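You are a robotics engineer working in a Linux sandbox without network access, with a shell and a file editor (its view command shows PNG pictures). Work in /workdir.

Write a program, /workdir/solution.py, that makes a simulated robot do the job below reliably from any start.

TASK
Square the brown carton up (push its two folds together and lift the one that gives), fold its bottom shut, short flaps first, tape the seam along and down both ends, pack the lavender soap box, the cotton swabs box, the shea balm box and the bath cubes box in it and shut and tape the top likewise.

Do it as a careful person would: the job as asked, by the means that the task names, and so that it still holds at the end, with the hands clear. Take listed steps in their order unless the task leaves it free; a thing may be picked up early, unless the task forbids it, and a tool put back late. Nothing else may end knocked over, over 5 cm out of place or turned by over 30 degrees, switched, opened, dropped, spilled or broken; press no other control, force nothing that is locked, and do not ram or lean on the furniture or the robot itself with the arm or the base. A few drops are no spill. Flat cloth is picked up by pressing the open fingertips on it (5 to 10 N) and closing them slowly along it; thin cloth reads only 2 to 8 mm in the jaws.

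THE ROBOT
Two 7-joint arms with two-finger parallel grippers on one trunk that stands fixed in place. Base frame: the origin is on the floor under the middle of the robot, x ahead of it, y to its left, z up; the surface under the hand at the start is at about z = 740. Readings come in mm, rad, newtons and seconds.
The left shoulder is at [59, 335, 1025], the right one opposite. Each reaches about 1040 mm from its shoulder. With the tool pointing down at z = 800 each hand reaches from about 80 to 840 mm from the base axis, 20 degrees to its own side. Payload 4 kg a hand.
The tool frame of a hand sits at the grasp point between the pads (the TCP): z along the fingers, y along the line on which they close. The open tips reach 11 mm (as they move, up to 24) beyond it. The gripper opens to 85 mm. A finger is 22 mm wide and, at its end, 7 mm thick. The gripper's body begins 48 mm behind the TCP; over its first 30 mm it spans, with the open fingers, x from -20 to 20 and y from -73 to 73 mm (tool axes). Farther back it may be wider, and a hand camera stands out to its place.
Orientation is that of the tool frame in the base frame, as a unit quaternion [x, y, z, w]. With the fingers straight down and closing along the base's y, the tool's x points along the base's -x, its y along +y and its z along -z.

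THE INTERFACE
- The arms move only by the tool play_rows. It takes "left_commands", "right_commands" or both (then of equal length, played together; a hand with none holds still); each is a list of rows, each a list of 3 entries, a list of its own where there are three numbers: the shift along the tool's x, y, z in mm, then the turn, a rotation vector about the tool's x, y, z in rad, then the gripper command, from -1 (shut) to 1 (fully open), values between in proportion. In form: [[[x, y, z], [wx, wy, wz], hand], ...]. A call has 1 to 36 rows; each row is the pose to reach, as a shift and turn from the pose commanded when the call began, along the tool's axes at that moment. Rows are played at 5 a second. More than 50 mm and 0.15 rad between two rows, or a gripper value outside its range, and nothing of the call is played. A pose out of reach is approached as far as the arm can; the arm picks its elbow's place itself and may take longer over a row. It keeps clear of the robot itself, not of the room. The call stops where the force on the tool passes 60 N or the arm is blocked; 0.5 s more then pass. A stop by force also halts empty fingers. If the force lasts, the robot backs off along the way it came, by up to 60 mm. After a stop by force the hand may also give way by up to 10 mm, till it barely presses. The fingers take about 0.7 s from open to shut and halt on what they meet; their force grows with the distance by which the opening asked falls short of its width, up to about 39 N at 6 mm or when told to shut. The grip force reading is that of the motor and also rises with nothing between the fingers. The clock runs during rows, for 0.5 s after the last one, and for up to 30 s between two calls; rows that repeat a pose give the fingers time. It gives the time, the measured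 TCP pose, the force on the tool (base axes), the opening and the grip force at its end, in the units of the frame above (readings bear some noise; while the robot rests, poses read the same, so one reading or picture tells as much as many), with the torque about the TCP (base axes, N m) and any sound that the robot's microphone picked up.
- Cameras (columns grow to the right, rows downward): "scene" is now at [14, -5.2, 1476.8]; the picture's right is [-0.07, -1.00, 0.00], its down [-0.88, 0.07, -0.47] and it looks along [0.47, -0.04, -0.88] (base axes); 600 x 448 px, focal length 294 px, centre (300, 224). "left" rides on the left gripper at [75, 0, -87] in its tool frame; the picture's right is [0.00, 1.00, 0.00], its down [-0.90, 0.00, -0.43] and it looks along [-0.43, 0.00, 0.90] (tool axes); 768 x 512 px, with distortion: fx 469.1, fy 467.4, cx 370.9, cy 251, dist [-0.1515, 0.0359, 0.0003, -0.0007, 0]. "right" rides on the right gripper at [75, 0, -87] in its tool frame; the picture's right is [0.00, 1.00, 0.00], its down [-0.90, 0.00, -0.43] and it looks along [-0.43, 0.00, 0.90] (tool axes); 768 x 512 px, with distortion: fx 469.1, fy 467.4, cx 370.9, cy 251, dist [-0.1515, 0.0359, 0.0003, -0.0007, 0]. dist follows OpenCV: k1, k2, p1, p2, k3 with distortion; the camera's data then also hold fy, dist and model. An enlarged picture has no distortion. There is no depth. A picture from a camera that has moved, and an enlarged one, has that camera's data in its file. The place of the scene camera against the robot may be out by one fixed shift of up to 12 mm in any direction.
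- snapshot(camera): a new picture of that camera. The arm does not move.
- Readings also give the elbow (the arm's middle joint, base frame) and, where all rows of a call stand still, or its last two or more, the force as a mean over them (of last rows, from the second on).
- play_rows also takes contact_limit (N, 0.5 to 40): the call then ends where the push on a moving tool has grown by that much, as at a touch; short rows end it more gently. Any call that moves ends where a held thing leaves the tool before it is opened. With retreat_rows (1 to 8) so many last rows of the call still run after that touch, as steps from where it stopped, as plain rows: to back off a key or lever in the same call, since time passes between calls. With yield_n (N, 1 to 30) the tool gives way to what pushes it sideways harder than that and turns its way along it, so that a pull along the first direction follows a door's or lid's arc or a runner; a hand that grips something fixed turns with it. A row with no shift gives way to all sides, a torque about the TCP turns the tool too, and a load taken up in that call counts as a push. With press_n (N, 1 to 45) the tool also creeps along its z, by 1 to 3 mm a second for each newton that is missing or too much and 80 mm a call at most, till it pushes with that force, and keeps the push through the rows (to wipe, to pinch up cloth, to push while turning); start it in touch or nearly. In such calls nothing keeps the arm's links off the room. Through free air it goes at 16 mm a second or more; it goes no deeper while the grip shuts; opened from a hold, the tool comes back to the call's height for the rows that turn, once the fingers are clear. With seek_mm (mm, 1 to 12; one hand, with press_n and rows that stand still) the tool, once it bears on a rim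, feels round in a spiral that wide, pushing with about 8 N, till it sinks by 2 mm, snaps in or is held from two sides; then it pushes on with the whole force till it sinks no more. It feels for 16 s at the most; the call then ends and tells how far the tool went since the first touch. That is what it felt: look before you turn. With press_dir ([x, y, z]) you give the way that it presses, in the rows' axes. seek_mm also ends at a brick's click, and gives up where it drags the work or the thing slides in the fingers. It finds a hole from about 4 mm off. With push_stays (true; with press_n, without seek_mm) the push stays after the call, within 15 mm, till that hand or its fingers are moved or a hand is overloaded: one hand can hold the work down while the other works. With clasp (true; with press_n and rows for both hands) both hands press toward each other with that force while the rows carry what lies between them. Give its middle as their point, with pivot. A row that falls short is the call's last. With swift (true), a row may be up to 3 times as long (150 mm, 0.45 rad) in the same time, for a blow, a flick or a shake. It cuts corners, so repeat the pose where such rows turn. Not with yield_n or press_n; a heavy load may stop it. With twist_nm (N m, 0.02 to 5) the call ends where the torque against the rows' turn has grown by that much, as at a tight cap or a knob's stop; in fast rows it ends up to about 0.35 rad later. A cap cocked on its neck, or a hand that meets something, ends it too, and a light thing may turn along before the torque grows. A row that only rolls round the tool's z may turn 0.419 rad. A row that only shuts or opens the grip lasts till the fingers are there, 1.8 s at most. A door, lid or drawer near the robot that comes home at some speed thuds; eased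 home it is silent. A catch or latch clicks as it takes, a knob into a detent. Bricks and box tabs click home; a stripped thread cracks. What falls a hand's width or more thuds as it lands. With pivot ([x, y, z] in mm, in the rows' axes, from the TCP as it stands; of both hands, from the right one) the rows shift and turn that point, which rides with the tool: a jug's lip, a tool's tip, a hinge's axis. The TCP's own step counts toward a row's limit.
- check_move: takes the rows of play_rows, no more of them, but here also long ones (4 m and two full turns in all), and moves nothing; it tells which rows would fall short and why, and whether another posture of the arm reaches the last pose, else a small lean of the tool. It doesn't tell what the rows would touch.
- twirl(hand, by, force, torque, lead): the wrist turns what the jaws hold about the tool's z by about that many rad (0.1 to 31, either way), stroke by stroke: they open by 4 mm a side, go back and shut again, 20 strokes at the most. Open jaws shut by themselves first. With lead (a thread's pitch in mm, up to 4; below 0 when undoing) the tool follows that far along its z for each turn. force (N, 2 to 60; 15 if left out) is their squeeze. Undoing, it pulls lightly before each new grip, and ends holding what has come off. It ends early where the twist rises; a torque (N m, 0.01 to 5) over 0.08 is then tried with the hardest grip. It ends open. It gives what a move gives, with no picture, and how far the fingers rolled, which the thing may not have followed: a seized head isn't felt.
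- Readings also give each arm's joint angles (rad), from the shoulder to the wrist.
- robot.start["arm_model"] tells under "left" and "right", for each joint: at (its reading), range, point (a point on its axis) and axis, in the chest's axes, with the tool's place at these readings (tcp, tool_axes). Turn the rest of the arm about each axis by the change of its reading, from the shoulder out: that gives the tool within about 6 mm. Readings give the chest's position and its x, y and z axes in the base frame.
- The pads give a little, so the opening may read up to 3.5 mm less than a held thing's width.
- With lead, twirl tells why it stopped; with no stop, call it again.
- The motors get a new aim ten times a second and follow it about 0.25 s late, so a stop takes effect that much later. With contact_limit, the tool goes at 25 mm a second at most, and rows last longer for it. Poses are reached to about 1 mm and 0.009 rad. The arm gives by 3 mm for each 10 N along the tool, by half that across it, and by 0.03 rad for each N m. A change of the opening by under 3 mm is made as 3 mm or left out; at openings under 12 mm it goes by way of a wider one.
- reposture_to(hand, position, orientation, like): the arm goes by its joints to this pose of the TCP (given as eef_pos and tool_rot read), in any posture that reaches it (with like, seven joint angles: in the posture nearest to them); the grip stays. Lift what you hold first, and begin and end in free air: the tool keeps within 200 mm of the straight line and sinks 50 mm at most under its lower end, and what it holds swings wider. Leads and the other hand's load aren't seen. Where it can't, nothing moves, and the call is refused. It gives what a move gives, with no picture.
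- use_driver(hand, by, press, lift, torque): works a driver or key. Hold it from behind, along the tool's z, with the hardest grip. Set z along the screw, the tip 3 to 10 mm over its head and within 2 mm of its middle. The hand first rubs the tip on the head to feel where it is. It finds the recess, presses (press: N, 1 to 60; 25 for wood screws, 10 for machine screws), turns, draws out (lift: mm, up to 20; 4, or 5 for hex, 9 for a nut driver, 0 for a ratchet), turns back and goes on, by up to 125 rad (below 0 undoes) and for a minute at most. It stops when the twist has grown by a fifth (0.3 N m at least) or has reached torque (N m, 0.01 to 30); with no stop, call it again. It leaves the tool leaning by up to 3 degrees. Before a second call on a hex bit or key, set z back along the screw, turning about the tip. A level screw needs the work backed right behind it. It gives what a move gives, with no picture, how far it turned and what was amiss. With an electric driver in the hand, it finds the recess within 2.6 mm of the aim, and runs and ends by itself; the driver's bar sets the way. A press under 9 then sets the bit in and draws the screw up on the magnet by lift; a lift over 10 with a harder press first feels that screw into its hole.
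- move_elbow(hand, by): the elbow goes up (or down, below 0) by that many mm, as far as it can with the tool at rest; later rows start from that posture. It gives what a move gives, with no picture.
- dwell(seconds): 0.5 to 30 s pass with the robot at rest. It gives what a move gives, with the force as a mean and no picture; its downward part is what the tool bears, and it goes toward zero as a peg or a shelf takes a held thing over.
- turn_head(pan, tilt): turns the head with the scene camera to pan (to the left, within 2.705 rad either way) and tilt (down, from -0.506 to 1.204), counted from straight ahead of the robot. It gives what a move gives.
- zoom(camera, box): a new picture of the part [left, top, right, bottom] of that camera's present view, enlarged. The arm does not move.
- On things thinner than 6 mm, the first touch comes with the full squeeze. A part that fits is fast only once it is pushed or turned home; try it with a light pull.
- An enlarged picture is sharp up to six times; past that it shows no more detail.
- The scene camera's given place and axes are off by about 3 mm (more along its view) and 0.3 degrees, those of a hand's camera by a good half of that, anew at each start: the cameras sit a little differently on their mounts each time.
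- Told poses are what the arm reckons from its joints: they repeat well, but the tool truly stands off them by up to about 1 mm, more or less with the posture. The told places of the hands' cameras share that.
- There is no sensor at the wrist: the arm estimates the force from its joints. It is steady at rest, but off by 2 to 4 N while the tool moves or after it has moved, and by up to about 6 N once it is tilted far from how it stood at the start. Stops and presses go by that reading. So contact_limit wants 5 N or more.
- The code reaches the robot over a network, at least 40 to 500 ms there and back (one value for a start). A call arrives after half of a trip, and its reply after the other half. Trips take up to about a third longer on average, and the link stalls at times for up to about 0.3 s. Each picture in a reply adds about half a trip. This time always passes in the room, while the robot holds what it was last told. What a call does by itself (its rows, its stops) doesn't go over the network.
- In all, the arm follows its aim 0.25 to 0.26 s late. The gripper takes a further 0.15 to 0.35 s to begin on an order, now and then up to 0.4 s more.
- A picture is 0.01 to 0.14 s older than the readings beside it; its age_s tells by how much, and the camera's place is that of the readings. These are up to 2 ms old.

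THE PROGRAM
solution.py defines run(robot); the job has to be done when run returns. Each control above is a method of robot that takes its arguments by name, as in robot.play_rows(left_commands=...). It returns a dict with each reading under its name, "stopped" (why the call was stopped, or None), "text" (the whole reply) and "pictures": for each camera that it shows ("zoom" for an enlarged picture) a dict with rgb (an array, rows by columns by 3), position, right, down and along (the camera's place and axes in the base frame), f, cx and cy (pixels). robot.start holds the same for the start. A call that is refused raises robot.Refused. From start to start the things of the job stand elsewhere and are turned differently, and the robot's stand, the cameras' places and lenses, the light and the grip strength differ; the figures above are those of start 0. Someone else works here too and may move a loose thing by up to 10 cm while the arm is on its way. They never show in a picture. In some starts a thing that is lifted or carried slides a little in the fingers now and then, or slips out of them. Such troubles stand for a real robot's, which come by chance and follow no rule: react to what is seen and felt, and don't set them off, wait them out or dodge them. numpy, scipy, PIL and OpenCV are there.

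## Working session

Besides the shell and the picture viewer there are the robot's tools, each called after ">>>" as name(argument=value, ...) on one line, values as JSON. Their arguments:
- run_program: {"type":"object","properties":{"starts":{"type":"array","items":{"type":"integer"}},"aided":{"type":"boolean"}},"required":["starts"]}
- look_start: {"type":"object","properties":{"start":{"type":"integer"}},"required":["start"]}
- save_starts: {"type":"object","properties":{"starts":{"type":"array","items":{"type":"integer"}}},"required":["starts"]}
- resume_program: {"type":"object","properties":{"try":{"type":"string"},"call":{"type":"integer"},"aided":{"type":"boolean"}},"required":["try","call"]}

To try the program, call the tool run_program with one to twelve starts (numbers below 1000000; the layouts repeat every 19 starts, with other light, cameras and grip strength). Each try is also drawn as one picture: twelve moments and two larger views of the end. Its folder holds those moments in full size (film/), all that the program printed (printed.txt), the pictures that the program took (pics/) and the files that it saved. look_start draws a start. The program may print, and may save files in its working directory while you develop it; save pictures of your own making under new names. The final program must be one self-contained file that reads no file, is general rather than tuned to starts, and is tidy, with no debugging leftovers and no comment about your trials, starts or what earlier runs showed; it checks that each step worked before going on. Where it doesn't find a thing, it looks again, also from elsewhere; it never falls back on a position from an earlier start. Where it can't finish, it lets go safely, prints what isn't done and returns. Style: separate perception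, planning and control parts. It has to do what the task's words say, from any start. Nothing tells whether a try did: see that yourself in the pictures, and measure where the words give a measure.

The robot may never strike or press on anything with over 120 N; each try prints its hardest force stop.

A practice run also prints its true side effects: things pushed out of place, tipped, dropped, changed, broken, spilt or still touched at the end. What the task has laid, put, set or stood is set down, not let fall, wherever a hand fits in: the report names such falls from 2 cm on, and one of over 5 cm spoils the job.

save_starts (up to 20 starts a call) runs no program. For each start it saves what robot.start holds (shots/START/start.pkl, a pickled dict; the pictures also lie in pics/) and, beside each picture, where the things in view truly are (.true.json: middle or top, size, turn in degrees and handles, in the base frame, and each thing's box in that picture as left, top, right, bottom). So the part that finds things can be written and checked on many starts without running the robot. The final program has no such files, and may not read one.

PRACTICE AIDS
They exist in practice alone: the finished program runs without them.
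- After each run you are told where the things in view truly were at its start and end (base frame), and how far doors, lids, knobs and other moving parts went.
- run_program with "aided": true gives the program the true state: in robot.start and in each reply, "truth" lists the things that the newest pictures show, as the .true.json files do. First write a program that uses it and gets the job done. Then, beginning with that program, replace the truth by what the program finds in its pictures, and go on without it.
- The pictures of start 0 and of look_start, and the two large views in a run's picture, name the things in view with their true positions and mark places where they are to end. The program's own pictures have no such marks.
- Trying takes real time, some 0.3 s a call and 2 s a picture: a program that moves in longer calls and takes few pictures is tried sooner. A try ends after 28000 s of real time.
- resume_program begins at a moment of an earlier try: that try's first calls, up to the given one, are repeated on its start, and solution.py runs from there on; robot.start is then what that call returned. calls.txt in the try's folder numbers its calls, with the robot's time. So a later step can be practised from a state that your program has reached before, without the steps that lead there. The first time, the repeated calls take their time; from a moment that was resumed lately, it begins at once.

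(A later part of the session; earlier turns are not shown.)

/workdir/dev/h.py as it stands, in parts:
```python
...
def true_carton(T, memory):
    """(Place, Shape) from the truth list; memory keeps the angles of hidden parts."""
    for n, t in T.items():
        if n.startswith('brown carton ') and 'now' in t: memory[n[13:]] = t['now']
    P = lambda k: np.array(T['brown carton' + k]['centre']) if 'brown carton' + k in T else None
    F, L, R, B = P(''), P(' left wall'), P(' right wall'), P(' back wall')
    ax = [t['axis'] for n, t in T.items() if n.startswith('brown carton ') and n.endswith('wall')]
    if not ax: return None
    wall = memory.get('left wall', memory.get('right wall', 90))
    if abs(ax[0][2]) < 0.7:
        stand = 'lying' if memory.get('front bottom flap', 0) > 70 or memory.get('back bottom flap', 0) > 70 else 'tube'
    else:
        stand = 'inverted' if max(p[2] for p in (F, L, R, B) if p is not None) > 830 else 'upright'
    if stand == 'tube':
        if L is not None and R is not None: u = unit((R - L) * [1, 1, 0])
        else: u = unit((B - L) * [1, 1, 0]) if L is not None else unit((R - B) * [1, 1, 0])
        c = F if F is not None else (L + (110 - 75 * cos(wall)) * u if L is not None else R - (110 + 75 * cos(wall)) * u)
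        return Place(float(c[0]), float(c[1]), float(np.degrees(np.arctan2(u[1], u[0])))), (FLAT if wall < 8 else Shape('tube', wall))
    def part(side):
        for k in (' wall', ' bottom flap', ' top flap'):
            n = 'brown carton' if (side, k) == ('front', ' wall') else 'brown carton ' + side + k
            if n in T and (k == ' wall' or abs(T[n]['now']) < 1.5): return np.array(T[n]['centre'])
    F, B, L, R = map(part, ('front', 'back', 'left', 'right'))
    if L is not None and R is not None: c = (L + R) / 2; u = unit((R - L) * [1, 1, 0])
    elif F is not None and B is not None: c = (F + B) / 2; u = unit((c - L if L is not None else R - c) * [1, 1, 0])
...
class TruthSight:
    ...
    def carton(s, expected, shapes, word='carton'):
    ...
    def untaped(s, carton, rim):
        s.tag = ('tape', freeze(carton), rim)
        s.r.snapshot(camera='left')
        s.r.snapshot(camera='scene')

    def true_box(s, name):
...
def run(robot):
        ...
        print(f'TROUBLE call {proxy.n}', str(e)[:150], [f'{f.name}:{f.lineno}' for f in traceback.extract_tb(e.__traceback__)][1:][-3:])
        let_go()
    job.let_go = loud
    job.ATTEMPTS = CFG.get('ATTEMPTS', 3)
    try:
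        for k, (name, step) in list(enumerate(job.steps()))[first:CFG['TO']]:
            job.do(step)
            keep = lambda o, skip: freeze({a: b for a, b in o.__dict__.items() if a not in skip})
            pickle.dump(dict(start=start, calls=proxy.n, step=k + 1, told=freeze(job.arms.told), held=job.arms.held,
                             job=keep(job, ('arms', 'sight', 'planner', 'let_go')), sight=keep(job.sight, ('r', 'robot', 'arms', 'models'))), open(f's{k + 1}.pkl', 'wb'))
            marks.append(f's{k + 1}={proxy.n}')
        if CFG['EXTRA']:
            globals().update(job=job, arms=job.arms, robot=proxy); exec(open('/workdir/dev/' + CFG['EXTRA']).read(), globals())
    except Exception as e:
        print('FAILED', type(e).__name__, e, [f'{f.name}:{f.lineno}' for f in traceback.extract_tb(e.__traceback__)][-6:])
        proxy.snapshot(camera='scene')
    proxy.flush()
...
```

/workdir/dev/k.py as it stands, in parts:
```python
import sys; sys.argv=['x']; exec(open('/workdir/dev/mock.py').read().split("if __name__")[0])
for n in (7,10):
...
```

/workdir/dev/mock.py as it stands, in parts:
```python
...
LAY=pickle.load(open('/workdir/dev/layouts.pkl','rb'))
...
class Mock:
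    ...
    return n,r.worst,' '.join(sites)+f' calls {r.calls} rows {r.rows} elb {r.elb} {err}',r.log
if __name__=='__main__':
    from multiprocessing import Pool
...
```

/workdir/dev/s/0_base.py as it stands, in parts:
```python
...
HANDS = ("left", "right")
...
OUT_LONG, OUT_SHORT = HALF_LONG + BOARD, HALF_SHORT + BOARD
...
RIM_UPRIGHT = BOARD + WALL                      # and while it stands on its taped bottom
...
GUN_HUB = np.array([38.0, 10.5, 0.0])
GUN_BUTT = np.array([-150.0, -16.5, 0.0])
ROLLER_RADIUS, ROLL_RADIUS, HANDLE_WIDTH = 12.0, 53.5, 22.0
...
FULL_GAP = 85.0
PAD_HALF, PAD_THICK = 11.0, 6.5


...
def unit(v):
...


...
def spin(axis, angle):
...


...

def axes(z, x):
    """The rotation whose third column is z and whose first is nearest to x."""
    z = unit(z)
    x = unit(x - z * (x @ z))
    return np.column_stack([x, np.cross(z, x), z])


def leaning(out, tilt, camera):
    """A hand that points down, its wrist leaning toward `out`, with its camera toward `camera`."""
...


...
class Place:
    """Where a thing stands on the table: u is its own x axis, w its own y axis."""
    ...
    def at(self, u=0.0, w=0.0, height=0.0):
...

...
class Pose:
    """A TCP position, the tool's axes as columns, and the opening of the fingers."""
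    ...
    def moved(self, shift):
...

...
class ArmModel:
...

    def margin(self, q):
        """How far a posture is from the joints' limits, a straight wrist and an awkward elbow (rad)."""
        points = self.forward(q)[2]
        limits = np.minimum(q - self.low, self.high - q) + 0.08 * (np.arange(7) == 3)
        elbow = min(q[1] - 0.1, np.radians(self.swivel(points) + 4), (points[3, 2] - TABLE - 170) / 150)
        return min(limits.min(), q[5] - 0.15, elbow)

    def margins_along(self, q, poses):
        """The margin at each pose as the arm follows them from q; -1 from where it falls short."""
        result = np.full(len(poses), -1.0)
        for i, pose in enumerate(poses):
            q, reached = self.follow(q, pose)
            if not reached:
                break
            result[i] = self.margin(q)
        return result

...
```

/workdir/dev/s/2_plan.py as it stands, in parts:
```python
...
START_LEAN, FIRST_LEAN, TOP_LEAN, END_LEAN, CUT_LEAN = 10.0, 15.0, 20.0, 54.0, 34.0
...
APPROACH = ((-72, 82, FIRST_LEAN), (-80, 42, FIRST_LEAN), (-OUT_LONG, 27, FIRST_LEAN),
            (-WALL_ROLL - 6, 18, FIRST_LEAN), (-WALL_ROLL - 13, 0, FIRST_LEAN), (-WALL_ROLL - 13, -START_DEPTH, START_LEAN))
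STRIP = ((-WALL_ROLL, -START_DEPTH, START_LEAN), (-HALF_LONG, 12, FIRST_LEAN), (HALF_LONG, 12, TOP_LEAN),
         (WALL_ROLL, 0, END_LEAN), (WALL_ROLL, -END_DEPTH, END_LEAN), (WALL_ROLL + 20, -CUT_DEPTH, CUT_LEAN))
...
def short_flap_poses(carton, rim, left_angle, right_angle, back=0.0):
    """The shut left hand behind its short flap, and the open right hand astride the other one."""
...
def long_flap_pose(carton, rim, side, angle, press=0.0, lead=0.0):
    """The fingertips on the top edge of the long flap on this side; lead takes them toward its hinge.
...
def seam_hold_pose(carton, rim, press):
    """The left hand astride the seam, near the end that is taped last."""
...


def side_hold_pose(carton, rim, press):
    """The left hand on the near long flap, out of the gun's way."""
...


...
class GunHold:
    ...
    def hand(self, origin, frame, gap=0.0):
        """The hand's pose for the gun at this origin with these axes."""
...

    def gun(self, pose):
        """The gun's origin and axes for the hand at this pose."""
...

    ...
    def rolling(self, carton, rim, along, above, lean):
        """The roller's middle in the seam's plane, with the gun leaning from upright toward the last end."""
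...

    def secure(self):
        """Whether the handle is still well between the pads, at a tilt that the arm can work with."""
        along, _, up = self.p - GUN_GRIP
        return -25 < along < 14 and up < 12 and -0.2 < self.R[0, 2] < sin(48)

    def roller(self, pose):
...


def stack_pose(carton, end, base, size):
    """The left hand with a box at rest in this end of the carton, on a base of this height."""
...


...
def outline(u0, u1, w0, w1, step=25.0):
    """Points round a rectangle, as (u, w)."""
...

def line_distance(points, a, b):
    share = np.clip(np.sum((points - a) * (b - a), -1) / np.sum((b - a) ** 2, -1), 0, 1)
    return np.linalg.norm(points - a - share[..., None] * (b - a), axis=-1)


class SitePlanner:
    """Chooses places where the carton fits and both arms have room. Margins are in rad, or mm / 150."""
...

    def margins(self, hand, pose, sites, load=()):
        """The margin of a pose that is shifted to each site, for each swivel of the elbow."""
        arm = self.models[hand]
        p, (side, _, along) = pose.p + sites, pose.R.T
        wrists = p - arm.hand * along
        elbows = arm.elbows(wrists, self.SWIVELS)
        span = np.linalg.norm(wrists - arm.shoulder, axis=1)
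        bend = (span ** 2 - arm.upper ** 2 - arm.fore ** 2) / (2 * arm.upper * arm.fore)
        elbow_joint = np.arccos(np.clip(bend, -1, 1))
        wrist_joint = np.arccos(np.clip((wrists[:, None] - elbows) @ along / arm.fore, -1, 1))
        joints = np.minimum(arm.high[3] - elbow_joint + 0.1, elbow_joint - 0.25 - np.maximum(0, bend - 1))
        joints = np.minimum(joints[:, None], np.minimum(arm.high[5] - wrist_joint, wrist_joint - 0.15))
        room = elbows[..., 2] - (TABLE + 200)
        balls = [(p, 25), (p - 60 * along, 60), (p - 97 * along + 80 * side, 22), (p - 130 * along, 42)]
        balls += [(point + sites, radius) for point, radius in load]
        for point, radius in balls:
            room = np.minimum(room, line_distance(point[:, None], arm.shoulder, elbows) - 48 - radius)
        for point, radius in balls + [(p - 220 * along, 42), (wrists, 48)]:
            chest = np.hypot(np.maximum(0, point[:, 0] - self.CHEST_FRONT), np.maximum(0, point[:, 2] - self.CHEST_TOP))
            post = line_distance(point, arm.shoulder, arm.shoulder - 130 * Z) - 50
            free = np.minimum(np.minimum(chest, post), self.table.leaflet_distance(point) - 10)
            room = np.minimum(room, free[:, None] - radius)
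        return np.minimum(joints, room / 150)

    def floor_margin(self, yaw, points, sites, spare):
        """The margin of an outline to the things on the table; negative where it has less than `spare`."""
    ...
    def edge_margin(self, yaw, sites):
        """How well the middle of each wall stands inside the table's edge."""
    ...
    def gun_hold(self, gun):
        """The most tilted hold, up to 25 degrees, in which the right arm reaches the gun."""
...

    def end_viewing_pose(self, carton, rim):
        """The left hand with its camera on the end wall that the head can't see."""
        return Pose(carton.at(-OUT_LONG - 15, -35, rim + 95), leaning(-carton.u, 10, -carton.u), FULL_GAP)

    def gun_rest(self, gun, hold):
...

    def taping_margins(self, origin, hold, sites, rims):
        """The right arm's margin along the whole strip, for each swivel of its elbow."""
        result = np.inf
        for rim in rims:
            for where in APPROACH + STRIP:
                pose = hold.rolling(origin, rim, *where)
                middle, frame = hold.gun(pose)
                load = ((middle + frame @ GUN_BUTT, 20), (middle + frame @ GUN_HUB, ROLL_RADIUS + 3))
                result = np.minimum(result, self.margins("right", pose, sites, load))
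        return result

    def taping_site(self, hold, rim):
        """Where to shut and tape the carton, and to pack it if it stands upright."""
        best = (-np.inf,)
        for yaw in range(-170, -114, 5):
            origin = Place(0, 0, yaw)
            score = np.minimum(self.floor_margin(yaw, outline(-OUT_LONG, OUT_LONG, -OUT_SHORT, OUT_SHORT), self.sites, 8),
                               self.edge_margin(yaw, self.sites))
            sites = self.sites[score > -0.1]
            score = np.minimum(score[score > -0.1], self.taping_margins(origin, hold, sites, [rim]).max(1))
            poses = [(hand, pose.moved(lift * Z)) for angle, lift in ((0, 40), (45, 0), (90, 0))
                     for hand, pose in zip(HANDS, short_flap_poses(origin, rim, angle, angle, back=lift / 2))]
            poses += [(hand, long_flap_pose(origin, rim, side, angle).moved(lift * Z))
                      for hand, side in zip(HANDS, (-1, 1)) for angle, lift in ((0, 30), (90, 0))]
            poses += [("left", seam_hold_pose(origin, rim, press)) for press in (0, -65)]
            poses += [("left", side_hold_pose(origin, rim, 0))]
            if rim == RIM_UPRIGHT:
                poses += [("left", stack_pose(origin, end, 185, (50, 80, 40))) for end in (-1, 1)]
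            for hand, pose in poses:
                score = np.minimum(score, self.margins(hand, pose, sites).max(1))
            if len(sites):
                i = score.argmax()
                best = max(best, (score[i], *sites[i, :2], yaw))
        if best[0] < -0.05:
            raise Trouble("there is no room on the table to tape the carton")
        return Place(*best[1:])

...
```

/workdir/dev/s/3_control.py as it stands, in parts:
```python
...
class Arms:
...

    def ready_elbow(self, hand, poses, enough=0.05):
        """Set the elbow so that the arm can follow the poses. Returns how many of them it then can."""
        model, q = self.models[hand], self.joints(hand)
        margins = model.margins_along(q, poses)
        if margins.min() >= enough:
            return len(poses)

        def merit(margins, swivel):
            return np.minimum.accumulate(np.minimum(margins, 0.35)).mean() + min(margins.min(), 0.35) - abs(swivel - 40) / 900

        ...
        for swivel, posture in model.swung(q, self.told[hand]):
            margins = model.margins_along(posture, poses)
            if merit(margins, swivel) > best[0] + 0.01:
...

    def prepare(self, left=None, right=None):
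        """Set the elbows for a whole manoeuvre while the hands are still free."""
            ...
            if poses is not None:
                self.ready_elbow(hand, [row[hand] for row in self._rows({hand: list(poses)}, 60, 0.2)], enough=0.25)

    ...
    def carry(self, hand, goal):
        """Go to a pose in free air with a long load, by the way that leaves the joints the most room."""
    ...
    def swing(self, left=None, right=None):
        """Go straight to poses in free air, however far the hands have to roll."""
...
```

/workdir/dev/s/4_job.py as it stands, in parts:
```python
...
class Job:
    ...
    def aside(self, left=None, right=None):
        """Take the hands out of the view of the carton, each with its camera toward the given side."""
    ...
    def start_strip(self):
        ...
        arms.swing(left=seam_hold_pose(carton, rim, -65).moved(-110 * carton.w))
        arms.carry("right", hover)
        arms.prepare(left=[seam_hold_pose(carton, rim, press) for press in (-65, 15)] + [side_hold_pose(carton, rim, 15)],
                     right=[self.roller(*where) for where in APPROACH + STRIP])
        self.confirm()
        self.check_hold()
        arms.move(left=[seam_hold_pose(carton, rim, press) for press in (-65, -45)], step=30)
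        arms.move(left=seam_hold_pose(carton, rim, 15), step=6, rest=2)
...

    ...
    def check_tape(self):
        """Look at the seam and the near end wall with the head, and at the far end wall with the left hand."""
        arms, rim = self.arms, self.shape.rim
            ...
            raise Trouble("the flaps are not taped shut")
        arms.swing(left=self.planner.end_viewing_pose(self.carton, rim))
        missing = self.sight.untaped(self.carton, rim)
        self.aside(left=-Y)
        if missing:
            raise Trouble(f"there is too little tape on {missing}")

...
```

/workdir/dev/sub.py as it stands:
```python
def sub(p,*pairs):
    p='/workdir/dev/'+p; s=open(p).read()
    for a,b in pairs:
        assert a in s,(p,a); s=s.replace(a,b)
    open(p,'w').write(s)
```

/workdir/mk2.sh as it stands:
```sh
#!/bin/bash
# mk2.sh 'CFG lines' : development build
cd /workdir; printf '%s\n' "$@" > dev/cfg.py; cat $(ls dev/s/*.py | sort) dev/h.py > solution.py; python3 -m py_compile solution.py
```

View /workdir/v/a.png

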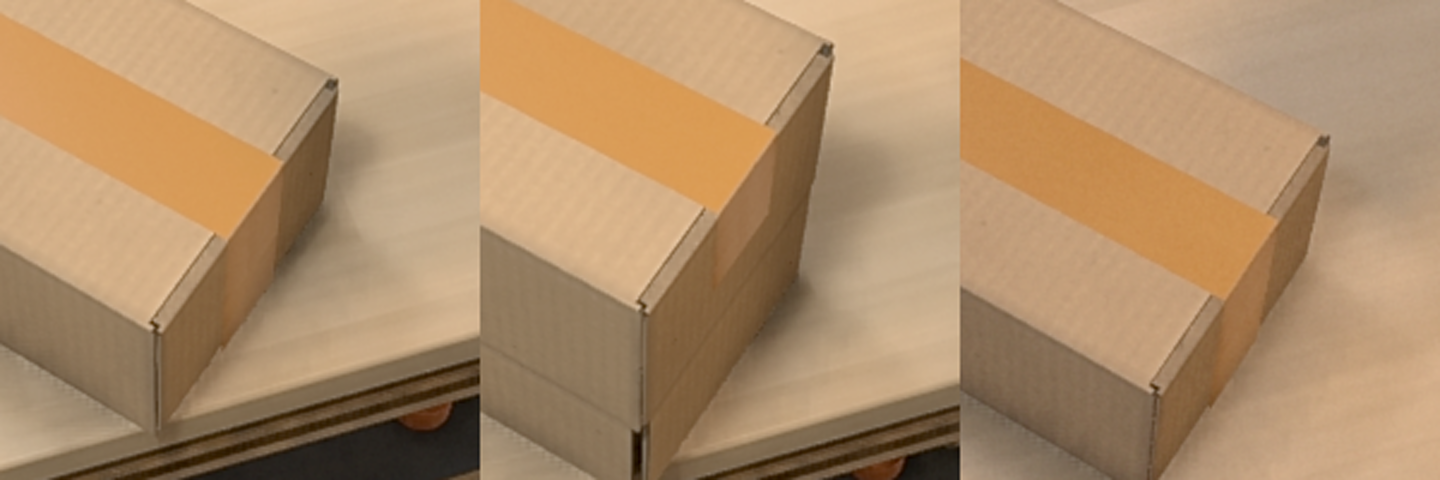

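```bash
cd /workdir; python3 - <<'E'
exec(open('dev/sub.py').read())
sub('s/0_base.py',
('''def axes(z, x):''','''def line_distance(points, a, b):
    share = np.clip(np.sum((points - a) * (b - a), -1) / np.sum((b - a) ** 2, -1), 0, 1)
    return np.linalg.norm(points - a - share[..., None] * (b - a), axis=-1)


def axes(z, x):'''),
('''PAD_HALF, PAD_THICK = 11.0, 6.5''','''PAD_HALF, PAD_THICK = 11.0, 6.5
ARM_RADIUS = 48.0'''),
('''    def margin(self, q):
        """How far a posture is from the joints' limits, a straight wrist and an awkward elbow (rad)."""''',
'''    def margin(self, q, avoid=()):
        """How far a posture is from the joints' limits, a straight wrist, an awkward elbow and some balls (rad)."""'''),
('''        return min(limits.min(), q[5] - 0.15, elbow)

    def margins_along(self, q, poses):''','''        room = [(line_distance(point, points[3], points[5]) - ARM_RADIUS - radius) / 150 for point, radius in avoid]
        return min(limits.min(), q[5] - 0.15, elbow, *room)

    def margins_along(self, q, poses, avoid=()):'''),
('''result[i] = self.margin(q)''','''result[i] = self.margin(q, avoid)'''))
sub('s/2_plan.py',
('''def line_distance(points, a, b):
    share = np.clip(np.sum((points - a) * (b - a), -1) / np.sum((b - a) ** 2, -1), 0, 1)
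    return np.linalg.norm(points - a - share[..., None] * (b - a), axis=-1)


''',''),
('''    def secure(self):''','''    def balls(self, pose):
        """The gun's bulk as (middle, radius), for the hand at this pose."""
        origin, frame = self.gun(pose)
        return [(origin + frame @ GUN_BUTT, 20), (origin + frame @ GUN_HUB, ROLL_RADIUS + 3)]

    def start_balls(self, carton, rim):
        """Where the gun is while the left hand holds the seam."""
        return [ball for where in (APPROACH[0], APPROACH[-1], (-78, 6, FIRST_LEAN))
                for ball in self.balls(self.rolling(carton, rim, *where))]

    def secure(self):'''),
('''    def margins(self, hand, pose, sites, load=()):
        """The margin of a pose that is shifted to each site, for each swivel of the elbow."""''',
'''    def margins(self, hand, pose, sites, load=(), avoid=()):
        """The margin of a pose that is shifted to each site, for each swivel of the elbow.

        The balls of `load` ride with the hand; the forearm keeps off those of `avoid`.
        """'''),
('''arm.shoulder, elbows) - 48 - radius)''','''arm.shoulder, elbows) - ARM_RADIUS - radius)
        for point, radius in avoid:
            room = np.minimum(room, line_distance((point + sites)[:, None], elbows, wrists[:, None]) - ARM_RADIUS - radius)'''),
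('''(wrists, 48)]''','''(wrists, ARM_RADIUS)]'''),
('''    def taping_margins(self, origin, hold, sites, rims):
        """The right arm's margin along the whole strip, for each swivel of its elbow."""
        result = np.inf
        for rim in rims:
            for where in APPROACH + STRIP:
                pose = hold.rolling(origin, rim, *where)
                middle, frame = hold.gun(pose)
                load = ((middle + frame @ GUN_BUTT, 20), (middle + frame @ GUN_HUB, ROLL_RADIUS + 3))
                result = np.minimum(result, self.margins("right", pose, sites, load))
        return result
''','''    def taping_margin(self, origin, hold, sites, rim):
        """The margin of both arms along the whole strip, each with its elbow at its best place."""
        right = [hold.rolling(origin, rim, *where) for where in APPROACH + STRIP]
        right = [self.margins("right", pose, sites, load=hold.balls(pose)) for pose in right]
        left = [self.margins("left", seam_hold_pose(origin, rim, press), sites, avoid=hold.start_balls(origin, rim))
                for press in (0, -65)]
        return np.minimum(np.min(left, 0).max(1), np.min(right, 0).max(1))
'''),
('''self.taping_margins(origin, hold, sites, [rim]).max(1))''','''self.taping_margin(origin, hold, sites, rim))'''),
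('''            poses += [("left", seam_hold_pose(origin, rim, press)) for press in (0, -65)]
''',''))
sub('s/3_control.py',
('''def ready_elbow(self, hand, poses, enough=0.05):''','''def ready_elbow(self, hand, poses, enough=0.05, avoid=()):'''),
('''margins = model.margins_along(q, poses)''','''margins = model.margins_along(q, poses, avoid)'''),
('''margins = model.margins_along(posture, poses)''','''margins = model.margins_along(posture, poses, avoid)'''),
('''    def prepare(self, left=None, right=None):''','''    def prepare(self, left=None, right=None, avoid=()):'''),
('''60, 0.2)], enough=0.25)''','''60, 0.2)], 0.25, avoid)'''))
sub('s/4_job.py',
('''        arms.carry("right", hover)
        arms.prepare(left=[seam_hold_pose(carton, rim, press) for press in (-65, 15)] + [side_hold_pose(carton, rim, 15)],
                     right=[self.roller(*where) for where in APPROACH + STRIP])
''','''        arms.prepare(left=[seam_hold_pose(carton, rim, press) for press in (-65, 15)] + [side_hold_pose(carton, rim, 15)],
                     avoid=self.hold.start_balls(carton, rim))
        arms.carry("right", hover)
        arms.prepare(right=[self.roller(*where) for where in APPROACH + STRIP])
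'''))
sub('h.py',('''        else: u = unit((B - L) * [1, 1, 0]) if L is not None else unit((R - B) * [1, 1, 0])
''','''        elif L is None and R is None: u = unit((B - F) * [1, 1, 0])
        else: u = unit((B - L) * [1, 1, 0]) if L is not None else unit((R - B) * [1, 1, 0])
'''),('''wall = memory.get('left wall', memory.get('right wall', 90))''','''wall = memory.get('left wall', memory.get('right wall', 180 - memory.get('back wall', 90)))'''),
('''            pickle.dump(dict(start=start, calls''','''            pickle.dump(dict(start={a: b for a, b in start.items() if a != 'pictures'}, calls'''))
E
export OMP_NUM_THREADS=1 OPENBLAS_NUM_THREADS=1; time python3 dev/mock.py 2>&1 | cut -c1-200
```

```text
0 (500 -150 -90 p40) (470 -120 -140 p40) (470 -210 -96 p40) (480 -110 -140 p40) calls 235 rows 2352 elb 8 
1 (490 -140 -90 p40) (450 -120 -140 p40) (480 -180 -90 p40) (440 -140 -135 p40) calls 235 rows 2427 elb 12 
2 (450 -200 -96 p40) (450 -90 -140 p40) (480 -160 -96 p40) (440 -120 -135 p40) calls 235 rows 2386 elb 11 
3 (490 -140 -90 p40) (460 -90 -145 p40) (500 -120 -90 p40) (460 -120 -140 p40) calls 235 rows 2381 elb 8 
4 (370 -200 -96 p20) (390 -160 -130 p20) (380 -230 -96 p30) (390 -160 -125 p30) calls 235 rows 2435 elb 18 
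5 (490 -170 -90 p40) (470 -100 -140 p40) (480 -180 -90 p40) (480 -100 -140 p40) calls 235 rows 2411 elb 5 
6 (470 -180 -90 p40) (450 -80 -140 p40) (490 -140 -90 p40) (460 -110 -140 p40) calls 235 rows 2375 elb 10 
7 (420 -120 -90 p20) (400 -90 -130 p20) (420 -150 -90 p20) (340 -150 -115 p20) calls 236 rows 2434 elb 22 
8 (400 -280 -96 p40) (460 -170 -140 p40) (450 -260 -96 p40) (450 -190 -140 p40) calls 235 rows 2384 elb 15 
9 (480 -170 -90 p40) (440 -160 -140 p40) (440 -210 -96 p40) (460 -160 -140 p40) calls 235 rows 2361 elb 8 
10 (460 -110 -90 p30) (450 -80 -140 p30) (460 -120 -90 p30) (440 -110 -135 p30) calls 235 rows 2423 elb 14 
11 (450 -200 -96 p40) (430 -180 -140 p40) (430 -230 -96 p40) (430 -190 -135 p40) calls 235 rows 2415 elb 14 
12 (340 -200 -96 p20) (410 -180 -135 p20) (400 -260 -96 p40) (400 -200 -130 p40) calls 238 rows 2407 elb 15 
13 (480 -170 -90 p40) (440 -140 -140 p40) (440 -220 -96 p40) (460 -150 -140 p40) calls 235 rows 2354 elb 8 
14 (500 -100 -90 p40) (450 -80 -140 p40) (490 -110 -90 p40) (470 -100 -140 p40) calls 235 rows 2370 elb 10 
15 (480 -180 -90 p40) (450 -90 -140 p40) (460 -200 -90 p40) (460 -110 -140 p40) calls 235 rows 2368 elb 8 
16 (520 -70 -96 p40) (450 -90 -140 p40) (490 -130 -90 p40) (470 -100 -140 p40) calls 235 rows 2389 elb 8 
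17 (480 -240 -96 p40) (420 -180 -125 p40) (460 -280 -102 p40) (430 -200 -125 p40) calls 237 rows 2461 elb 9 
18 (500 -70 -90 p40) (460 -60 -145 p40) (490 -110 -90 p40) (430 -120 -135 p40) calls 235 rows 2424 elb 7 
aside<check_tape l column n=1 -8.72@7 L1000 lines 1000
aside<check_tape r j6 n=1 0.0558@17 L1000 lines 1000
aside<fold_shut l column n=1 -7.14@7 L1000 lines 1000
aside<put_gun_back r j6 n=1 0.0558@17 L1000 lines 1000
aside<square_up l j6 n=3 0.0586@7 L1000 lines 1000
aside<square_up r j6 n=3 0.0529@10 L1000 lines 1000
aside<tape l column n=1 -8.79@7 L1000 lines 1000
aside<tape r j6 n=1 0.0558@17 L1000 lines 1000
check_tape<tape r j6 n=1 0.0558@17 L1352 lines 1352
clasp<carry_shut r elbow in contact n=2 -1@8 L1099 lines 1099
clasp<quarter_turn l elbow in contact n=1 -1@7 L1104 lines 1104
finish_strip<tape l chest n=1 8.27@7 L1330 lines 1330 1331 1332 1333 1334 1335
finish_strip<tape l column n=1 -8.79@7 L1343 lines 1343
finish_strip<tape l elbow in contact n=1 -1@7 L1343 lines 1343
finish_strip<tape r j6 n=2 0.0444@7 L1341 lines 1333 1341 1342 1343
fold_past_square<square_up l elbow in contact n=1 -1@12 L1073 lines 1073
fold_past_square<square_up l goods n=9 6.65@16 L1071 lines 1071
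fold_short_flaps<fold_shut arms tip-link n=19 7.34@17 L1189 lines 1189
fold_shut<fold_shut l column n=1 -7.15@7 L1215 lines 1215
lift_fold<square_up l elbow in contact n=2 -1@7 L1066 lines 1066
lift_fold<square_up l goods n=9 6.65@16 L1066 lines 1066
lift_fold<square_up l j7 n=2 0.049@12 L1066 lines 1060 1061 1066
return_gun<tape l column n=1 -8.79@7 L1263 lines 1263 1265 1266 1267 1268
return_gun<tape r j4 n=1 0.0772@10 L1266 lines 1266 1267 1268
return_gun<tape r own n=1 -16.9@7 L1263 lines 1263
slide_flat<square_up r j4 n=1 0.0555@2 L1035 lines 1035 1036
start_strip<tape arms fore-butt n=1 -8.97@7 L1313 lines 1312 1313 1314
start_strip<tape r elbow in contact n=4 -1@8 L1308 lines 1308
start_strip<tape r j6 n=1 0.0412@17 L1308 lines 1308 1312 1313 1314 1319
survey<survey l j1 n=1 0.0728@7 L1015 lines 1015
survey<survey l j7 n=1 0@3 L1015 lines 1015
take_box<pack l carton upright open n=1 4.28@17 L1374 lines 1374
take_gun<tape r j4 n=1 0.0771@10 L1236 lines 1236 1238 1239
real	2m49.722s
user	4m31.670s
sys	0m0.372s
```

```bash
cd /workdir; cat > /tmp/q.py <<'E'
import sys; sys.argv=['x']
exec(open('/workdir/dev/mock.py').read().split("if __name__")[0])
def detail(n,site,rim):
    r=Mock(n); pl=SitePlanner(r.M,r.table); hold=pl.gun_hold(Place(*r.L['gun']))
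    o=Place(0,0,site[2]); S=np.array([[site[0],site[1],0.]]); d={}
    d['floor']=pl.floor_margin(site[2],outline(-OUT_LONG,OUT_LONG,-OUT_SHORT,OUT_SHORT),S,8)[0]; d['edge']=pl.edge_margin(site[2],S)[0]
    R=[hold.rolling(o,rim,*w) for w in APPROACH+STRIP]; M=np.array([pl.margins('right',p,S,load=hold.balls(p))[0] for p in R]); k=M.min(0).argmax(); d['tapeR']=M[:,k]
    d['seam']=np.min([pl.margins('left',seam_hold_pose(o,rim,p),S,avoid=hold.start_balls(o,rim))[0] for p in(0,-65)],0).max()
    d['short']=np.array([pl.margins(h,p.moved(l*Z),S).max() for a,l in((0,40),(45,0),(90,0)) for h,p in zip(HANDS,short_flap_poses(o,rim,a,a,back=l/2))])
    d['long']=np.array([pl.margins(h,long_flap_pose(o,rim,s,a).moved(l*Z),S).max() for h,s in zip(HANDS,(-1,1)) for a,l in((0,30),(90,0))])
    d['side']=pl.margins('left',side_hold_pose(o,rim,0),S).max()
    d['stack']=np.array([pl.margins('left',stack_pose(o,e,185,(50,80,40)),S).max() for e in(-1,1)])
    print(n,site,rim,'tilt',round(np.degrees(np.arcsin(hold.R[0,2]))),{k:np.round(v,2) for k,v in d.items()})
print(LAY[7]['edge'],LAY[7]['leaf'],LAY[7]['gun'],LAY[7]['tray'])
for s in ((340,-150,-115),(400,-90,-130),(380,-120,-130),(380,-160,-130),(360,-140,-135)): detail(7,s,RIM_UPRIGHT)
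detail(4,(390,-160,-125),RIM_UPRIGHT); detail(17,(430,-200,-125),RIM_UPRIGHT); detail(12,(400,-200,-130),RIM_UPRIGHT)
E
python3 /tmp/q.py | sed 's/np.float64//g; s/array//g'
```

```text
193 (([ 588.53, -162.03,  740.  ]), ([ 0.1 , -0.99,  0.  ])) (390, -495, -8) (([448., 246., 746.]), 64.0)
7 (340, -150, -115) 104.5 tilt 15 {'floor': (1.85), 'edge': (0.55), 'tapeR': ([0.12, 0.18, 0.19, 0.19, 0.21, 0.11, 0.15, 0.21, 0.15, 0.12, 0.24, 0.2 ]), 'seam': (0.16), 'short': ([0.84, 0.51, 0.71, 0.54, 0.68, 0.54]), 'long': ([0.54, 0.31, 0.47, 0.86]), 'side': (0.12), 'stack': ([0.77, 0.68])}
7 (400, -90, -130) 104.5 tilt 15 {'floor': (0.58), 'edge': (1.03), 'tapeR': ([-0.02,  0.03,  0.04,  0.04,  0.05, -0.03, -0.01,  0.05,  0.11,  0.06,  0.29,  0.3 ]), 'seam': (0.33), 'short': ([0.63, 0.67, 0.33, 0.75, 0.32, 0.78]), 'long': ([0.53, 0.28, 0.54, 0.8 ]), 'side': (0.22), 'stack': ([0.77, 0.74])}
7 (380, -120, -130) 104.5 tilt 15 {'floor': (0.96), 'edge': (0.87), 'tapeR': ([0.23, 0.28, 0.28, 0.27, 0.29, 0.03, 0.07, 0.3 , 0.33, 0.04, 0.16, 0.3 ]), 'seam': (0.31), 'short': ([0.7 , 0.58, 0.45, 0.65, 0.44, 0.67]), 'long': ([0.58, 0.33, 0.57, 0.91]), 'side': (0.28), 'stack': ([0.76, 0.71])}
7 (380, -160, -130) 104.5 tilt 15 {'floor': (1.03), 'edge': (0.87), 'tapeR': ([0.23, 0.29, 0.29, 0.29, 0.3 , 0.05, 0.09, 0.31, 0.3 , 0.05, 0.16, 0.26]), 'seam': (0.31), 'short': ([0.7 , 0.55, 0.47, 0.6 , 0.47, 0.62]), 'long': ([0.68, 0.45, 0.53, 0.89]), 'side': (0.39), 'stack': ([0.69, 0.63])}
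7 (360, -140, -135) 104.5 tilt 15 {'floor': (1.3), 'edge': (0.64), 'tapeR': ([ 0.55,  0.58,  0.56,  0.55,  0.55,  0.2 ,  0.25,  0.58,  0.58, -0.07, -0.08,  0.17]), 'seam': (0.33), 'short': ([0.72, 0.5 , 0.51, 0.56, 0.51, 0.58]), 'long': ([0.59, 0.34, 0.64, 0.78]), 'side': (0.28), 'stack': ([0.74, 0.7 ])}
4 (390, -160, -125) 104.5 tilt 25 {'floor': (0.42), 'edge': (0.72), 'tapeR': ([0.28, 0.33, 0.33, 0.33, 0.34, 0.3 , 0.35, 0.35, 0.33, 0.31, 0.35, 0.35]), 'seam': (0.29), 'short': ([0.61, 0.6 , 0.46, 0.65, 0.44, 0.66]), 'long': ([0.76, 0.53, 0.45, 0.81]), 'side': (0.48), 'stack': ([0.66, 0.58])}
17 (430, -200, -125) 104.5 tilt 25 {'floor': (0.25), 'edge': (0.15), 'tapeR': ([0.12, 0.18, 0.17, 0.17, 0.18, 0.17, 0.19, 0.19, 0.18, 0.16, 0.2 , 0.2 ]), 'seam': (0.12), 'short': ([0.93, 0.67, 0.9 , 0.71, 0.94, 0.72]), 'long': ([0.92, 0.71, 0.34, 0.73]), 'side': (0.65), 'stack': ([0.48, 0.21])}
12 (400, -200, -130) 104.5 tilt 25 {'floor': (0.33), 'edge': (1.03), 'tapeR': ([0.28, 0.34, 0.34, 0.34, 0.36, 0.33, 0.36, 0.37, 0.32, 0.27, 0.27, 0.37]), 'seam': (0.3), 'short': ([0.62, 0.57, 0.41, 0.61, 0.39, 0.62]), 'long': ([0.86, 0.63, 0.46, 0.82]), 'side': (0.57), 'stack': ([0.55, 0.38])}
```

```bash
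cd /workdir; python3 - <<'E'
exec(open('dev/sub.py').read())
sub('s/0_base.py',('''ARM_RADIUS = 48.0''','''ARM_RADIUS = 48.0
HAND_CAMERA = np.array([75.0, 0.0, -87.0])'''))
sub('s/2_plan.py',('range(-170, -114, 5)','range(-170, -124, 5)'),
('''    def end_viewing_pose(self, carton, rim):
        """The left hand with its camera on the end wall that the head can't see."""
        return Pose(carton.at(-OUT_LONG - 15, -35, rim + 95), leaning(-carton.u, 10, -carton.u), FULL_GAP)
''','''    def end_viewing_pose(self, hand, carton, rim):
        """A hand with its camera on the end wall on its side."""
        out = -self.models[hand].side * carton.u
        options = []
        for turn, across, tilt in itertools.product((0, 30, -30, 60, -60), (0, -40, 40), (10, 0)):
            side = spin(Z, turn) @ out
            R = leaning(side, tilt, side)
            pose = Pose(carton.at(0, across, rim + 170) + (OUT_LONG + 100) * out - R @ HAND_CAMERA, R, FULL_GAP)
            margin = min(self.margins(hand, pose, np.zeros((1, 3))).max(), 0.35)
            options.append((margin - abs(turn) / 600 - abs(across) / 800 + tilt / 500, pose))
        return max(options, key=lambda option: option[0])[1]
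'''))
sub('s/4_job.py',('''        """Look at the seam and the near end wall with the head, and at the far end wall with the left hand."""''','''        """Look at the seam and at both end walls."""'''),
('''        arms.swing(left=self.planner.end_viewing_pose(self.carton, rim))
        missing = self.sight.untaped(self.carton, rim)
        self.aside(left=-Y)
''','''        arms.swing(*[self.planner.end_viewing_pose(hand, self.carton, rim) for hand in HANDS])
        missing = self.sight.untaped(self.carton, rim)
        self.aside(left=-Y, right=Y)
'''))
sub('h.py',('''        s.r.snapshot(camera='left')
        s.r.snapshot(camera='scene')
''','''        s.r.snapshot(camera='left')
        s.r.snapshot(camera='right')
'''))
E
export OMP_NUM_THREADS=1 OPENBLAS_NUM_THREADS=1; time python3 dev/mock.py 4 7 8 10 12 16 17 18 2>&1 | cut -c1-160
```

```text
4 (370 -200 -96 p20) (390 -160 -130 p20) (380 -230 -96 p30) (390 -160 -125 p30) calls 235 rows 2435 elb 18 
7 (420 -120 -90 p20) (400 -90 -130 p20) (420 -150 -90 p20) (360 -210 -125 p20) calls 239 rows 2423 elb 24 
8 (400 -280 -96 p40) (460 -170 -140 p40) (450 -260 -96 p40) (450 -190 -140 p40) calls 235 rows 2382 elb 14 
10 (460 -110 -90 p30) (450 -80 -140 p30) (460 -120 -90 p30) (440 -110 -135 p30) calls 235 rows 2423 elb 16 
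12 (340 -200 -96 p20) (410 -180 -135 p20) (400 -260 -96 p40) (400 -200 -130 p40) calls 238 rows 2407 elb 14 
16 (520 -70 -96 p40) (450 -90 -140 p40) (490 -130 -90 p40) (470 -100 -140 p40) calls 235 rows 2389 elb 8 
17 (480 -240 -96 p40) (420 -180 -125 p40) (460 -280 -102 p40) (430 -200 -125 p40) calls 237 rows 2461 elb 9 
18 (500 -70 -90 p40) (460 -60 -145 p40) (490 -110 -90 p40) (430 -120 -135 p40) calls 235 rows 2424 elb 7 
aside<check_tape r j6 n=1 0.0558@17 L1009 lines 1009
aside<square_up l j6 n=3 0.0586@7 L1009 lines 1009
aside<square_up r j6 n=2 0.0529@10 L1009 lines 1009
aside<tape r j6 n=1 0.0558@17 L1009 lines 1009
clasp<carry_shut r elbow in contact n=1 -1@8 L1108 lines 1108
clasp<quarter_turn l elbow in contact n=1 -1@7 L1113 lines 1113
finish_strip<tape l elbow in contact n=1 -1@7 L1352 lines 1352
finish_strip<tape r elbow in contact n=1 -1@7 L1342 lines 1342 1350
finish_strip<tape r j6 n=2 0.00622@7 L1350 lines 1350 1351 1352
fold_past_square<square_up l elbow in contact n=1 -1@12 L1082 lines 1082
fold_past_square<square_up l goods n=5 6.65@16 L1080 lines 1080
fold_short_flaps<fold_shut arms tip-link n=8 7.34@17 L1198 lines 1198
lift_fold<square_up l elbow in contact n=2 -1@7 L1075 lines 1075
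lift_fold<square_up l goods n=5 6.65@16 L1075 lines 1075
lift_fold<square_up l j7 n=2 0.049@12 L1075 lines 1069 1070 1075
return_gun<tape r j4 n=1 0.0772@10 L1275 lines 1275 1276 1277
return_gun<tape r j6 n=1 0.0793@7 L1272 lines 1272
return_gun<tape r own n=1 -7.79@7 L1272 lines 1272
start_strip<tape r elbow in contact n=2 -1@8 L1317 lines 1317
start_strip<tape r j6 n=1 0.0412@17 L1317 lines 1317 1321 1322 1323 1328
survey<survey l j1 n=1 0.0728@7 L1024 lines 1024
take_box<pack l carton upright open n=1 4.28@17 L1383 lines 1383
take_gun<tape r j4 n=1 0.0771@10 L1245 lines 1245 1247 1248
real	1m29.537s
user	2m0.354s
sys	0m0.240s
```

```bash
cd /workdir; ./mk2.sh TO=99
```

```text
(no output)
```

>>> run_program(starts=[1,2,4,26,8,10,12,16,17,18], aided=true)

```text
start 1: the program ran to its end; ended at 554 s after 247 calls; force stops 0; side effects: none; picture: runs/056_start1/film.png
truly, at the start (base frame, mm): brown carton middle [463.0, -148.0, 742.0], turned -121.0 degrees; lavender soap box middle [372.0, 165.0, 761.0], turned -30.0 degrees; brown carton inside top [425.0, -125.0, 818.0], turned -121.0 degrees; cotton swabs box middle [515.0, 232.0, 764.0], turned -30.0 degrees; shea balm box middle [450.0, 120.0, 764.0], turned -30.0 degrees; bath cubes box middle [438.0, 277.0, 762.0], turned -30.0 degrees; brown carton left wall middle [481.0, -118.0, 748.0], turned to 2.0 degrees (shut 90.0, open 0.0); brown carton left bottom flap middle [409.0, -74.0, 748.0], turned to 0.0 degrees (shut 90.0, open 0.0); brown carton front bottom flap middle [387.0, -102.0, 742.0], turned to 0.0 degrees (shut 90.0, open 0.0); brown carton left top flap middle [554.0, -162.0, 748.0], turned to 0.0 degrees (shut 90.0, open 0.0); grey goods tray middle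 [444.0, 199.0, 746.0], turned -30.0 degrees; brown carton front top flap middle [539.0, -194.0, 742.0], turned to 0.0 degrees (shut 90.0, open 0.0); brown carton back wall middle [385.0, -276.0, 751.0], turned to 178.0 degrees (shut 90.0, open 0.0); brown carton back bottom flap middle [309.0, -230.0, 751.0], turned to 0.0 degrees (shut 90.0, open 0.0); brown carton back top flap middle [461.0, -322.0, 751.0], turned to 0.0 degrees (shut 90.0, open 0.0); carton leaflet middle [808.0, -184.0, 873.0], turned -72.0 degrees
truly, at the end (base frame, mm): brown carton middle [500.0, -229.0, 792.0], turned -140.0 degrees; lavender soap box middle [487.0, -139.0, 764.0], turned -50.0 degrees; cotton swabs box middle [472.0, 221.0, 764.0], turned -30.0 degrees; shea balm box middle [450.0, 120.0, 764.0], turned -30.0 degrees; bath cubes box middle [437.0, 278.0, 762.0], turned -30.0 degrees; red tape gun middle [449.0, -494.0, 769.0], turned -26.0 degrees; grey goods tray middle [444.0, 199.0, 746.0], turned -30.0 degrees; brown carton right top flap middle [365.0, -243.0, 877.0], turned to 0.0 degrees (shut 90.0, open 0.0); brown carton front top flap middle [500.0, -229.0, 881.0], turned to -0.0 degrees (shut 90.0, open 0.0); brown carton back top flap middle [402.0, -113.0, 881.0], turned to 1.2 degrees (shut 90.0, open 0.0); brown carton left top flap middle [536.0, -98.0, 877.0], turned to -0.0 degrees (shut 90.0, open 0.0); brown carton right wall middle [365.0, -243.0, 792.0], turned to 89.9 degrees (shut 90.0, open 0.0); brown carton back wall middle [401.0, -112.0, 792.0], turned to 90.1 degrees (shut 90.0, open 0.0); brown carton left wall middle [536.0, -98.0, 792.0], turned to 89.9 degrees (shut 90.0, open 0.0); brown carton right bottom flap middle [394.0, -218.0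, 745.0], turned to 89.7 degrees (shut 90.0, open 0.0); brown carton front bottom flap middle [476.0, -200.0, 742.0], turned to 90.0 degrees (shut 90.0, open 0.0)
truly, parts that move: brown carton left wall turns from 90 (shut) to 0 (open) degrees: 2 at the start, 2 to 135 on the way, 89.9 at the end; brown carton left bottom flap turns from 90 (shut) to 0 (open) degrees: 0 at the start, 0 to 92 on the way, 89.7 at the end; brown carton front bottom flap turns from 90 (shut) to 0 (open) degrees: 0 at the start, 0 to 90.1 on the way, 90 at the end; brown carton left top flap turns from 90 (shut) to 0 (open) degrees: 0 at the start, 0 to 0 on the way, -0 at the end; brown carton front top flap turns from 90 (shut) to 0 (open) degrees: 0 at the start, -0.1 to 2.5 on the way, -0 at the end; brown carton back wall turns from 90 (shut) to 0 (open) degrees: 178 at the start, 45 to 178 on the way, 90.1 at the end; brown carton back bottom flap turns from 90 (shut) to 0 (open) degrees: 0 at the start, -0.1 to 90.2 on the way, 90 at the end; brown carton back top flap turns from 90 (shut) to 0 (open) degrees: 0 at the start, -0.1 to 1.5 on the way, 1.2 at the end
carton look:1015<square_up:1099 tube 86 off [-0.1  6. ] -0.8
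gun off [-1.  8.  0.] -11.0 0
held [-47.6 -16.5   4.6] 27.8
held [-51.6 -16.5  -0.4] 44.4
cotton swabs box off [-43. -11.   0.]
TROUBLE call 221 something is in the way of the cotton swabs box ['pack:1420', 'take_box:1390']
TROUBLE call 232 something is in the way of the cotton swabs box ['pack:1420', 'take_box:1390']
TROUBLE call 243 something is in the way of the cotton swabs box ['pack:1420', 'take_box:1390']
FAILED Trouble something is in the way of the cotton swabs box ['run:1691', 'do:986', 'do:982', 'pack:1420', 'take_box:1390']
s11=193 s12=211 1015s real

start 2: the program ran to its end; ended at 719 s after 338 calls; force stops 0; side effects: none; picture: runs/056_start2/film.png
truly, at the start (base frame, mm): brown carton middle [411.0, -220.0, 742.0], turned -121.0 degrees; lavender soap box middle [515.0, 145.0, 761.0], turned 74.0 degrees; brown carton inside top [373.0, -197.0, 818.0], turned -121.0 degrees; cotton swabs box middle [415.0, 268.0, 764.0], turned 74.0 degrees; shea balm box middle [540.0, 232.0, 764.0], turned 74.0 degrees; bath cubes box middle [390.0, 181.0, 762.0], turned 74.0 degrees; grey goods tray middle [465.0, 207.0, 746.0], turned 74.0 degrees; brown carton left top flap middle [502.0, -233.0, 748.0], turned to 0.0 degrees (shut 90.0, open 0.0); brown carton left wall middle [429.0, -189.0, 748.0], turned to 2.0 degrees (shut 90.0, open 0.0); brown carton front top flap middle [487.0, -265.0, 742.0], turned to 0.0 degrees (shut 90.0, open 0.0); carton leaflet middle [737.0, -225.0, 873.0], turned -103.0 degrees; brown carton left bottom flap middle [356.0, -146.0, 748.0], turned to 0.0 degrees (shut 90.0, open 0.0); brown carton front bottom flap middle [334.0, -175.0, 742.0], turned to 0.0 degrees (shut 90.0, open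 0.0); brown carton back top flap middle [411.0, -394.0, 751.0], turned to 0.0 degrees (shut 90.0, open 0.0); brown carton back wall middle [335.0, -349.0, 751.0], turned to 178.0 degrees (shut 90.0, open 0.0); brown carton back bottom flap middle [258.0, -304.0, 751.0], turned to 0.0 degrees (shut 90.0, open 0.0)
truly, at the end (base frame, mm): brown carton middle [495.0, -174.0, 792.0], turned -135.0 degrees; red tape gun middle [403.0, -566.0, 769.0], turned -20.0 degrees; grey goods tray middle [465.0, 207.0, 746.0], turned 74.0 degrees; brown carton left top flap middle [492.0, -68.0, 839.0], turned to 89.8 degrees (shut 90.0, open 0.0); brown carton back top flap middle [413.0, -93.0, 843.0], turned to 90.1 degrees (shut 90.0, open 0.0); brown carton left wall middle [519.0, -41.0, 792.0], turned to 89.9 degrees (shut 90.0, open 0.0); brown carton back wall middle [386.0, -66.0, 792.0], turned to 90.1 degrees (shut 90.0, open 0.0); brown carton right top flap middle [388.0, -173.0, 839.0], turned to 89.8 degrees (shut 90.0, open 0.0); brown carton right wall middle [361.0, -200.0, 792.0], turned to 89.9 degrees (shut 90.0, open 0.0); brown carton front top flap middle [468.0, -148.0, 843.0], turned to 90.1 degrees (shut 90.0, open 0.0)
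truly, parts that move: brown carton left top flap turns from 90 (shut) to 0 (open) degrees: 0 at the start, 0 to 90.4 on the way, 89.8 at the end; brown carton left wall turns from 90 (shut) to 0 (open) degrees: 2 at the start, 2 to 135 on the way, 89.9 at the end; brown carton front top flap turns from 90 (shut) to 0 (open) degrees: 0 at the start, -0.6 to 90.2 on the way, 90.1 at the end; brown carton left bottom flap turns from 90 (shut) to 0 (open) degrees: 0 at the start, 0 to 91.9 on the way, 89.7 at the end; brown carton front bottom flap turns from 90 (shut) to 0 (open) degrees: 0 at the start, 0 to 90.3 on the way, 90 at the end; brown carton back top flap turns from 90 (shut) to 0 (open) degrees: 0 at the start, -0.1 to 90.1 on the way, 90.1 at the end; brown carton back wall turns from 90 (shut) to 0 (open) degrees: 178 at the start, 45 to 178 on the way, 90.1 at the end; brown carton back bottom flap turns from 90 (shut) to 0 (open) degrees: 0 at the start, -0.3 to 90.3 on the way, 90 at the end
carton look:1015<square_up:1099 tube 88 off [27.3 -2.9] 1.9
gun off [-6.  5.  0.] -10.0 0
s17=336 s18=338 1368s real

start 4: the program ran to its end; ended at 25 s after 7 calls; force stops 0; side effects: none; picture: runs/056_start4/film.png
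truly, at the start (base frame, mm): lavender soap box middle [507.0, 208.0, 761.0], turned 175.0 degrees; brown carton inside top [324.0, -202.0, 818.0], turned -61.0 degrees; cotton swabs box middle [405.0, 86.0, 764.0], turned 175.0 degrees; shea balm box middle [417.0, 216.0, 764.0], turned 175.0 degrees; bath cubes box middle [495.0, 78.0, 762.0], turned 175.0 degrees; brown carton back top flap middle [513.0, -269.0, 751.0], turned to 0.0 degrees (shut 90.0, open 0.0); brown carton back wall middle [435.0, -312.0, 751.0], turned to 178.0 degrees (shut 90.0, open 0.0); carton leaflet middle [694.0, -245.0, 873.0], turned -74.0 degrees; grey goods tray middle [456.0, 147.0, 746.0], turned 175.0 degrees; brown carton back bottom flap middle [357.0, -355.0, 751.0], turned to 0.0 degrees (shut 90.0, open 0.0); brown carton front top flap middle [441.0, -138.0, 742.0], turned to 0.0 degrees (shut 90.0, open 0.0); brown carton left top flap middle [420.0, -109.0, 748.0], turned to 0.0 degrees (shut 90.0, open 0.0); brown carton left wall middle [346.0, -150.0, 748.0], turned to 2.0 degrees (shut 90.0, open 0.0); brown carton front bottom flap middle [285.0, -224.0, 742.0], turned to 0.0 degrees (shut 90.0, open 0.0); red tape gun middle [394.0, -576.0, 769.0], turned 7.0 degrees; brown carton left bottom flap middle [272.0, -191.0, 748.0], turned to 0.0 degrees (shut 90.0, open 0.0)
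truly, at the end (base frame, mm): lavender soap box middle [507.0, 208.0, 761.0], turned 175.0 degrees; brown carton inside top [324.0, -202.0, 818.0], turned -61.0 degrees; cotton swabs box middle [405.0, 86.0, 764.0], turned 175.0 degrees; shea balm box middle [417.0, 216.0, 764.0], turned 175.0 degrees; bath cubes box middle [495.0, 78.0, 762.0], turned 175.0 degrees; red tape gun middle [394.0, -576.0, 769.0], turned 7.0 degrees; grey goods tray middle [456.0, 147.0, 746.0], turned 175.0 degrees; brown carton right bottom flap middle [378.0, -384.0, 744.0], turned to -0.0 degrees (shut 90.0, open 0.0); brown carton back bottom flap middle [357.0, -355.0, 751.0], turned to 0.0 degrees (shut 90.0, open 0.0); brown carton right wall middle [452.0, -343.0, 744.0], turned to 2.0 degrees (shut 90.0, open 0.0); brown carton back wall middle [435.0, -312.0, 751.0], turned to 178.0 degrees (shut 90.0, open 0.0); brown carton right top flap middle [527.0, -302.0, 744.0], turned to -0.0 degrees (shut 90.0, open 0.0); brown carton back top flap middle [513.0, -269.0, 751.0], turned to 0.0 degrees (shut 90.0, open 0.0); brown carton left top flap middle [420.0, -109.0, 748.0], turned to 0.0 degrees (shut 90.0, open 0.0); carton leaflet middle [694.0, -245.0, 873.0], turned -74.0 degrees; brown carton front bottom flap middle [285.0, -224.0, 742.0], turned to 0.0 degrees (shut 90.0, open 0.0)
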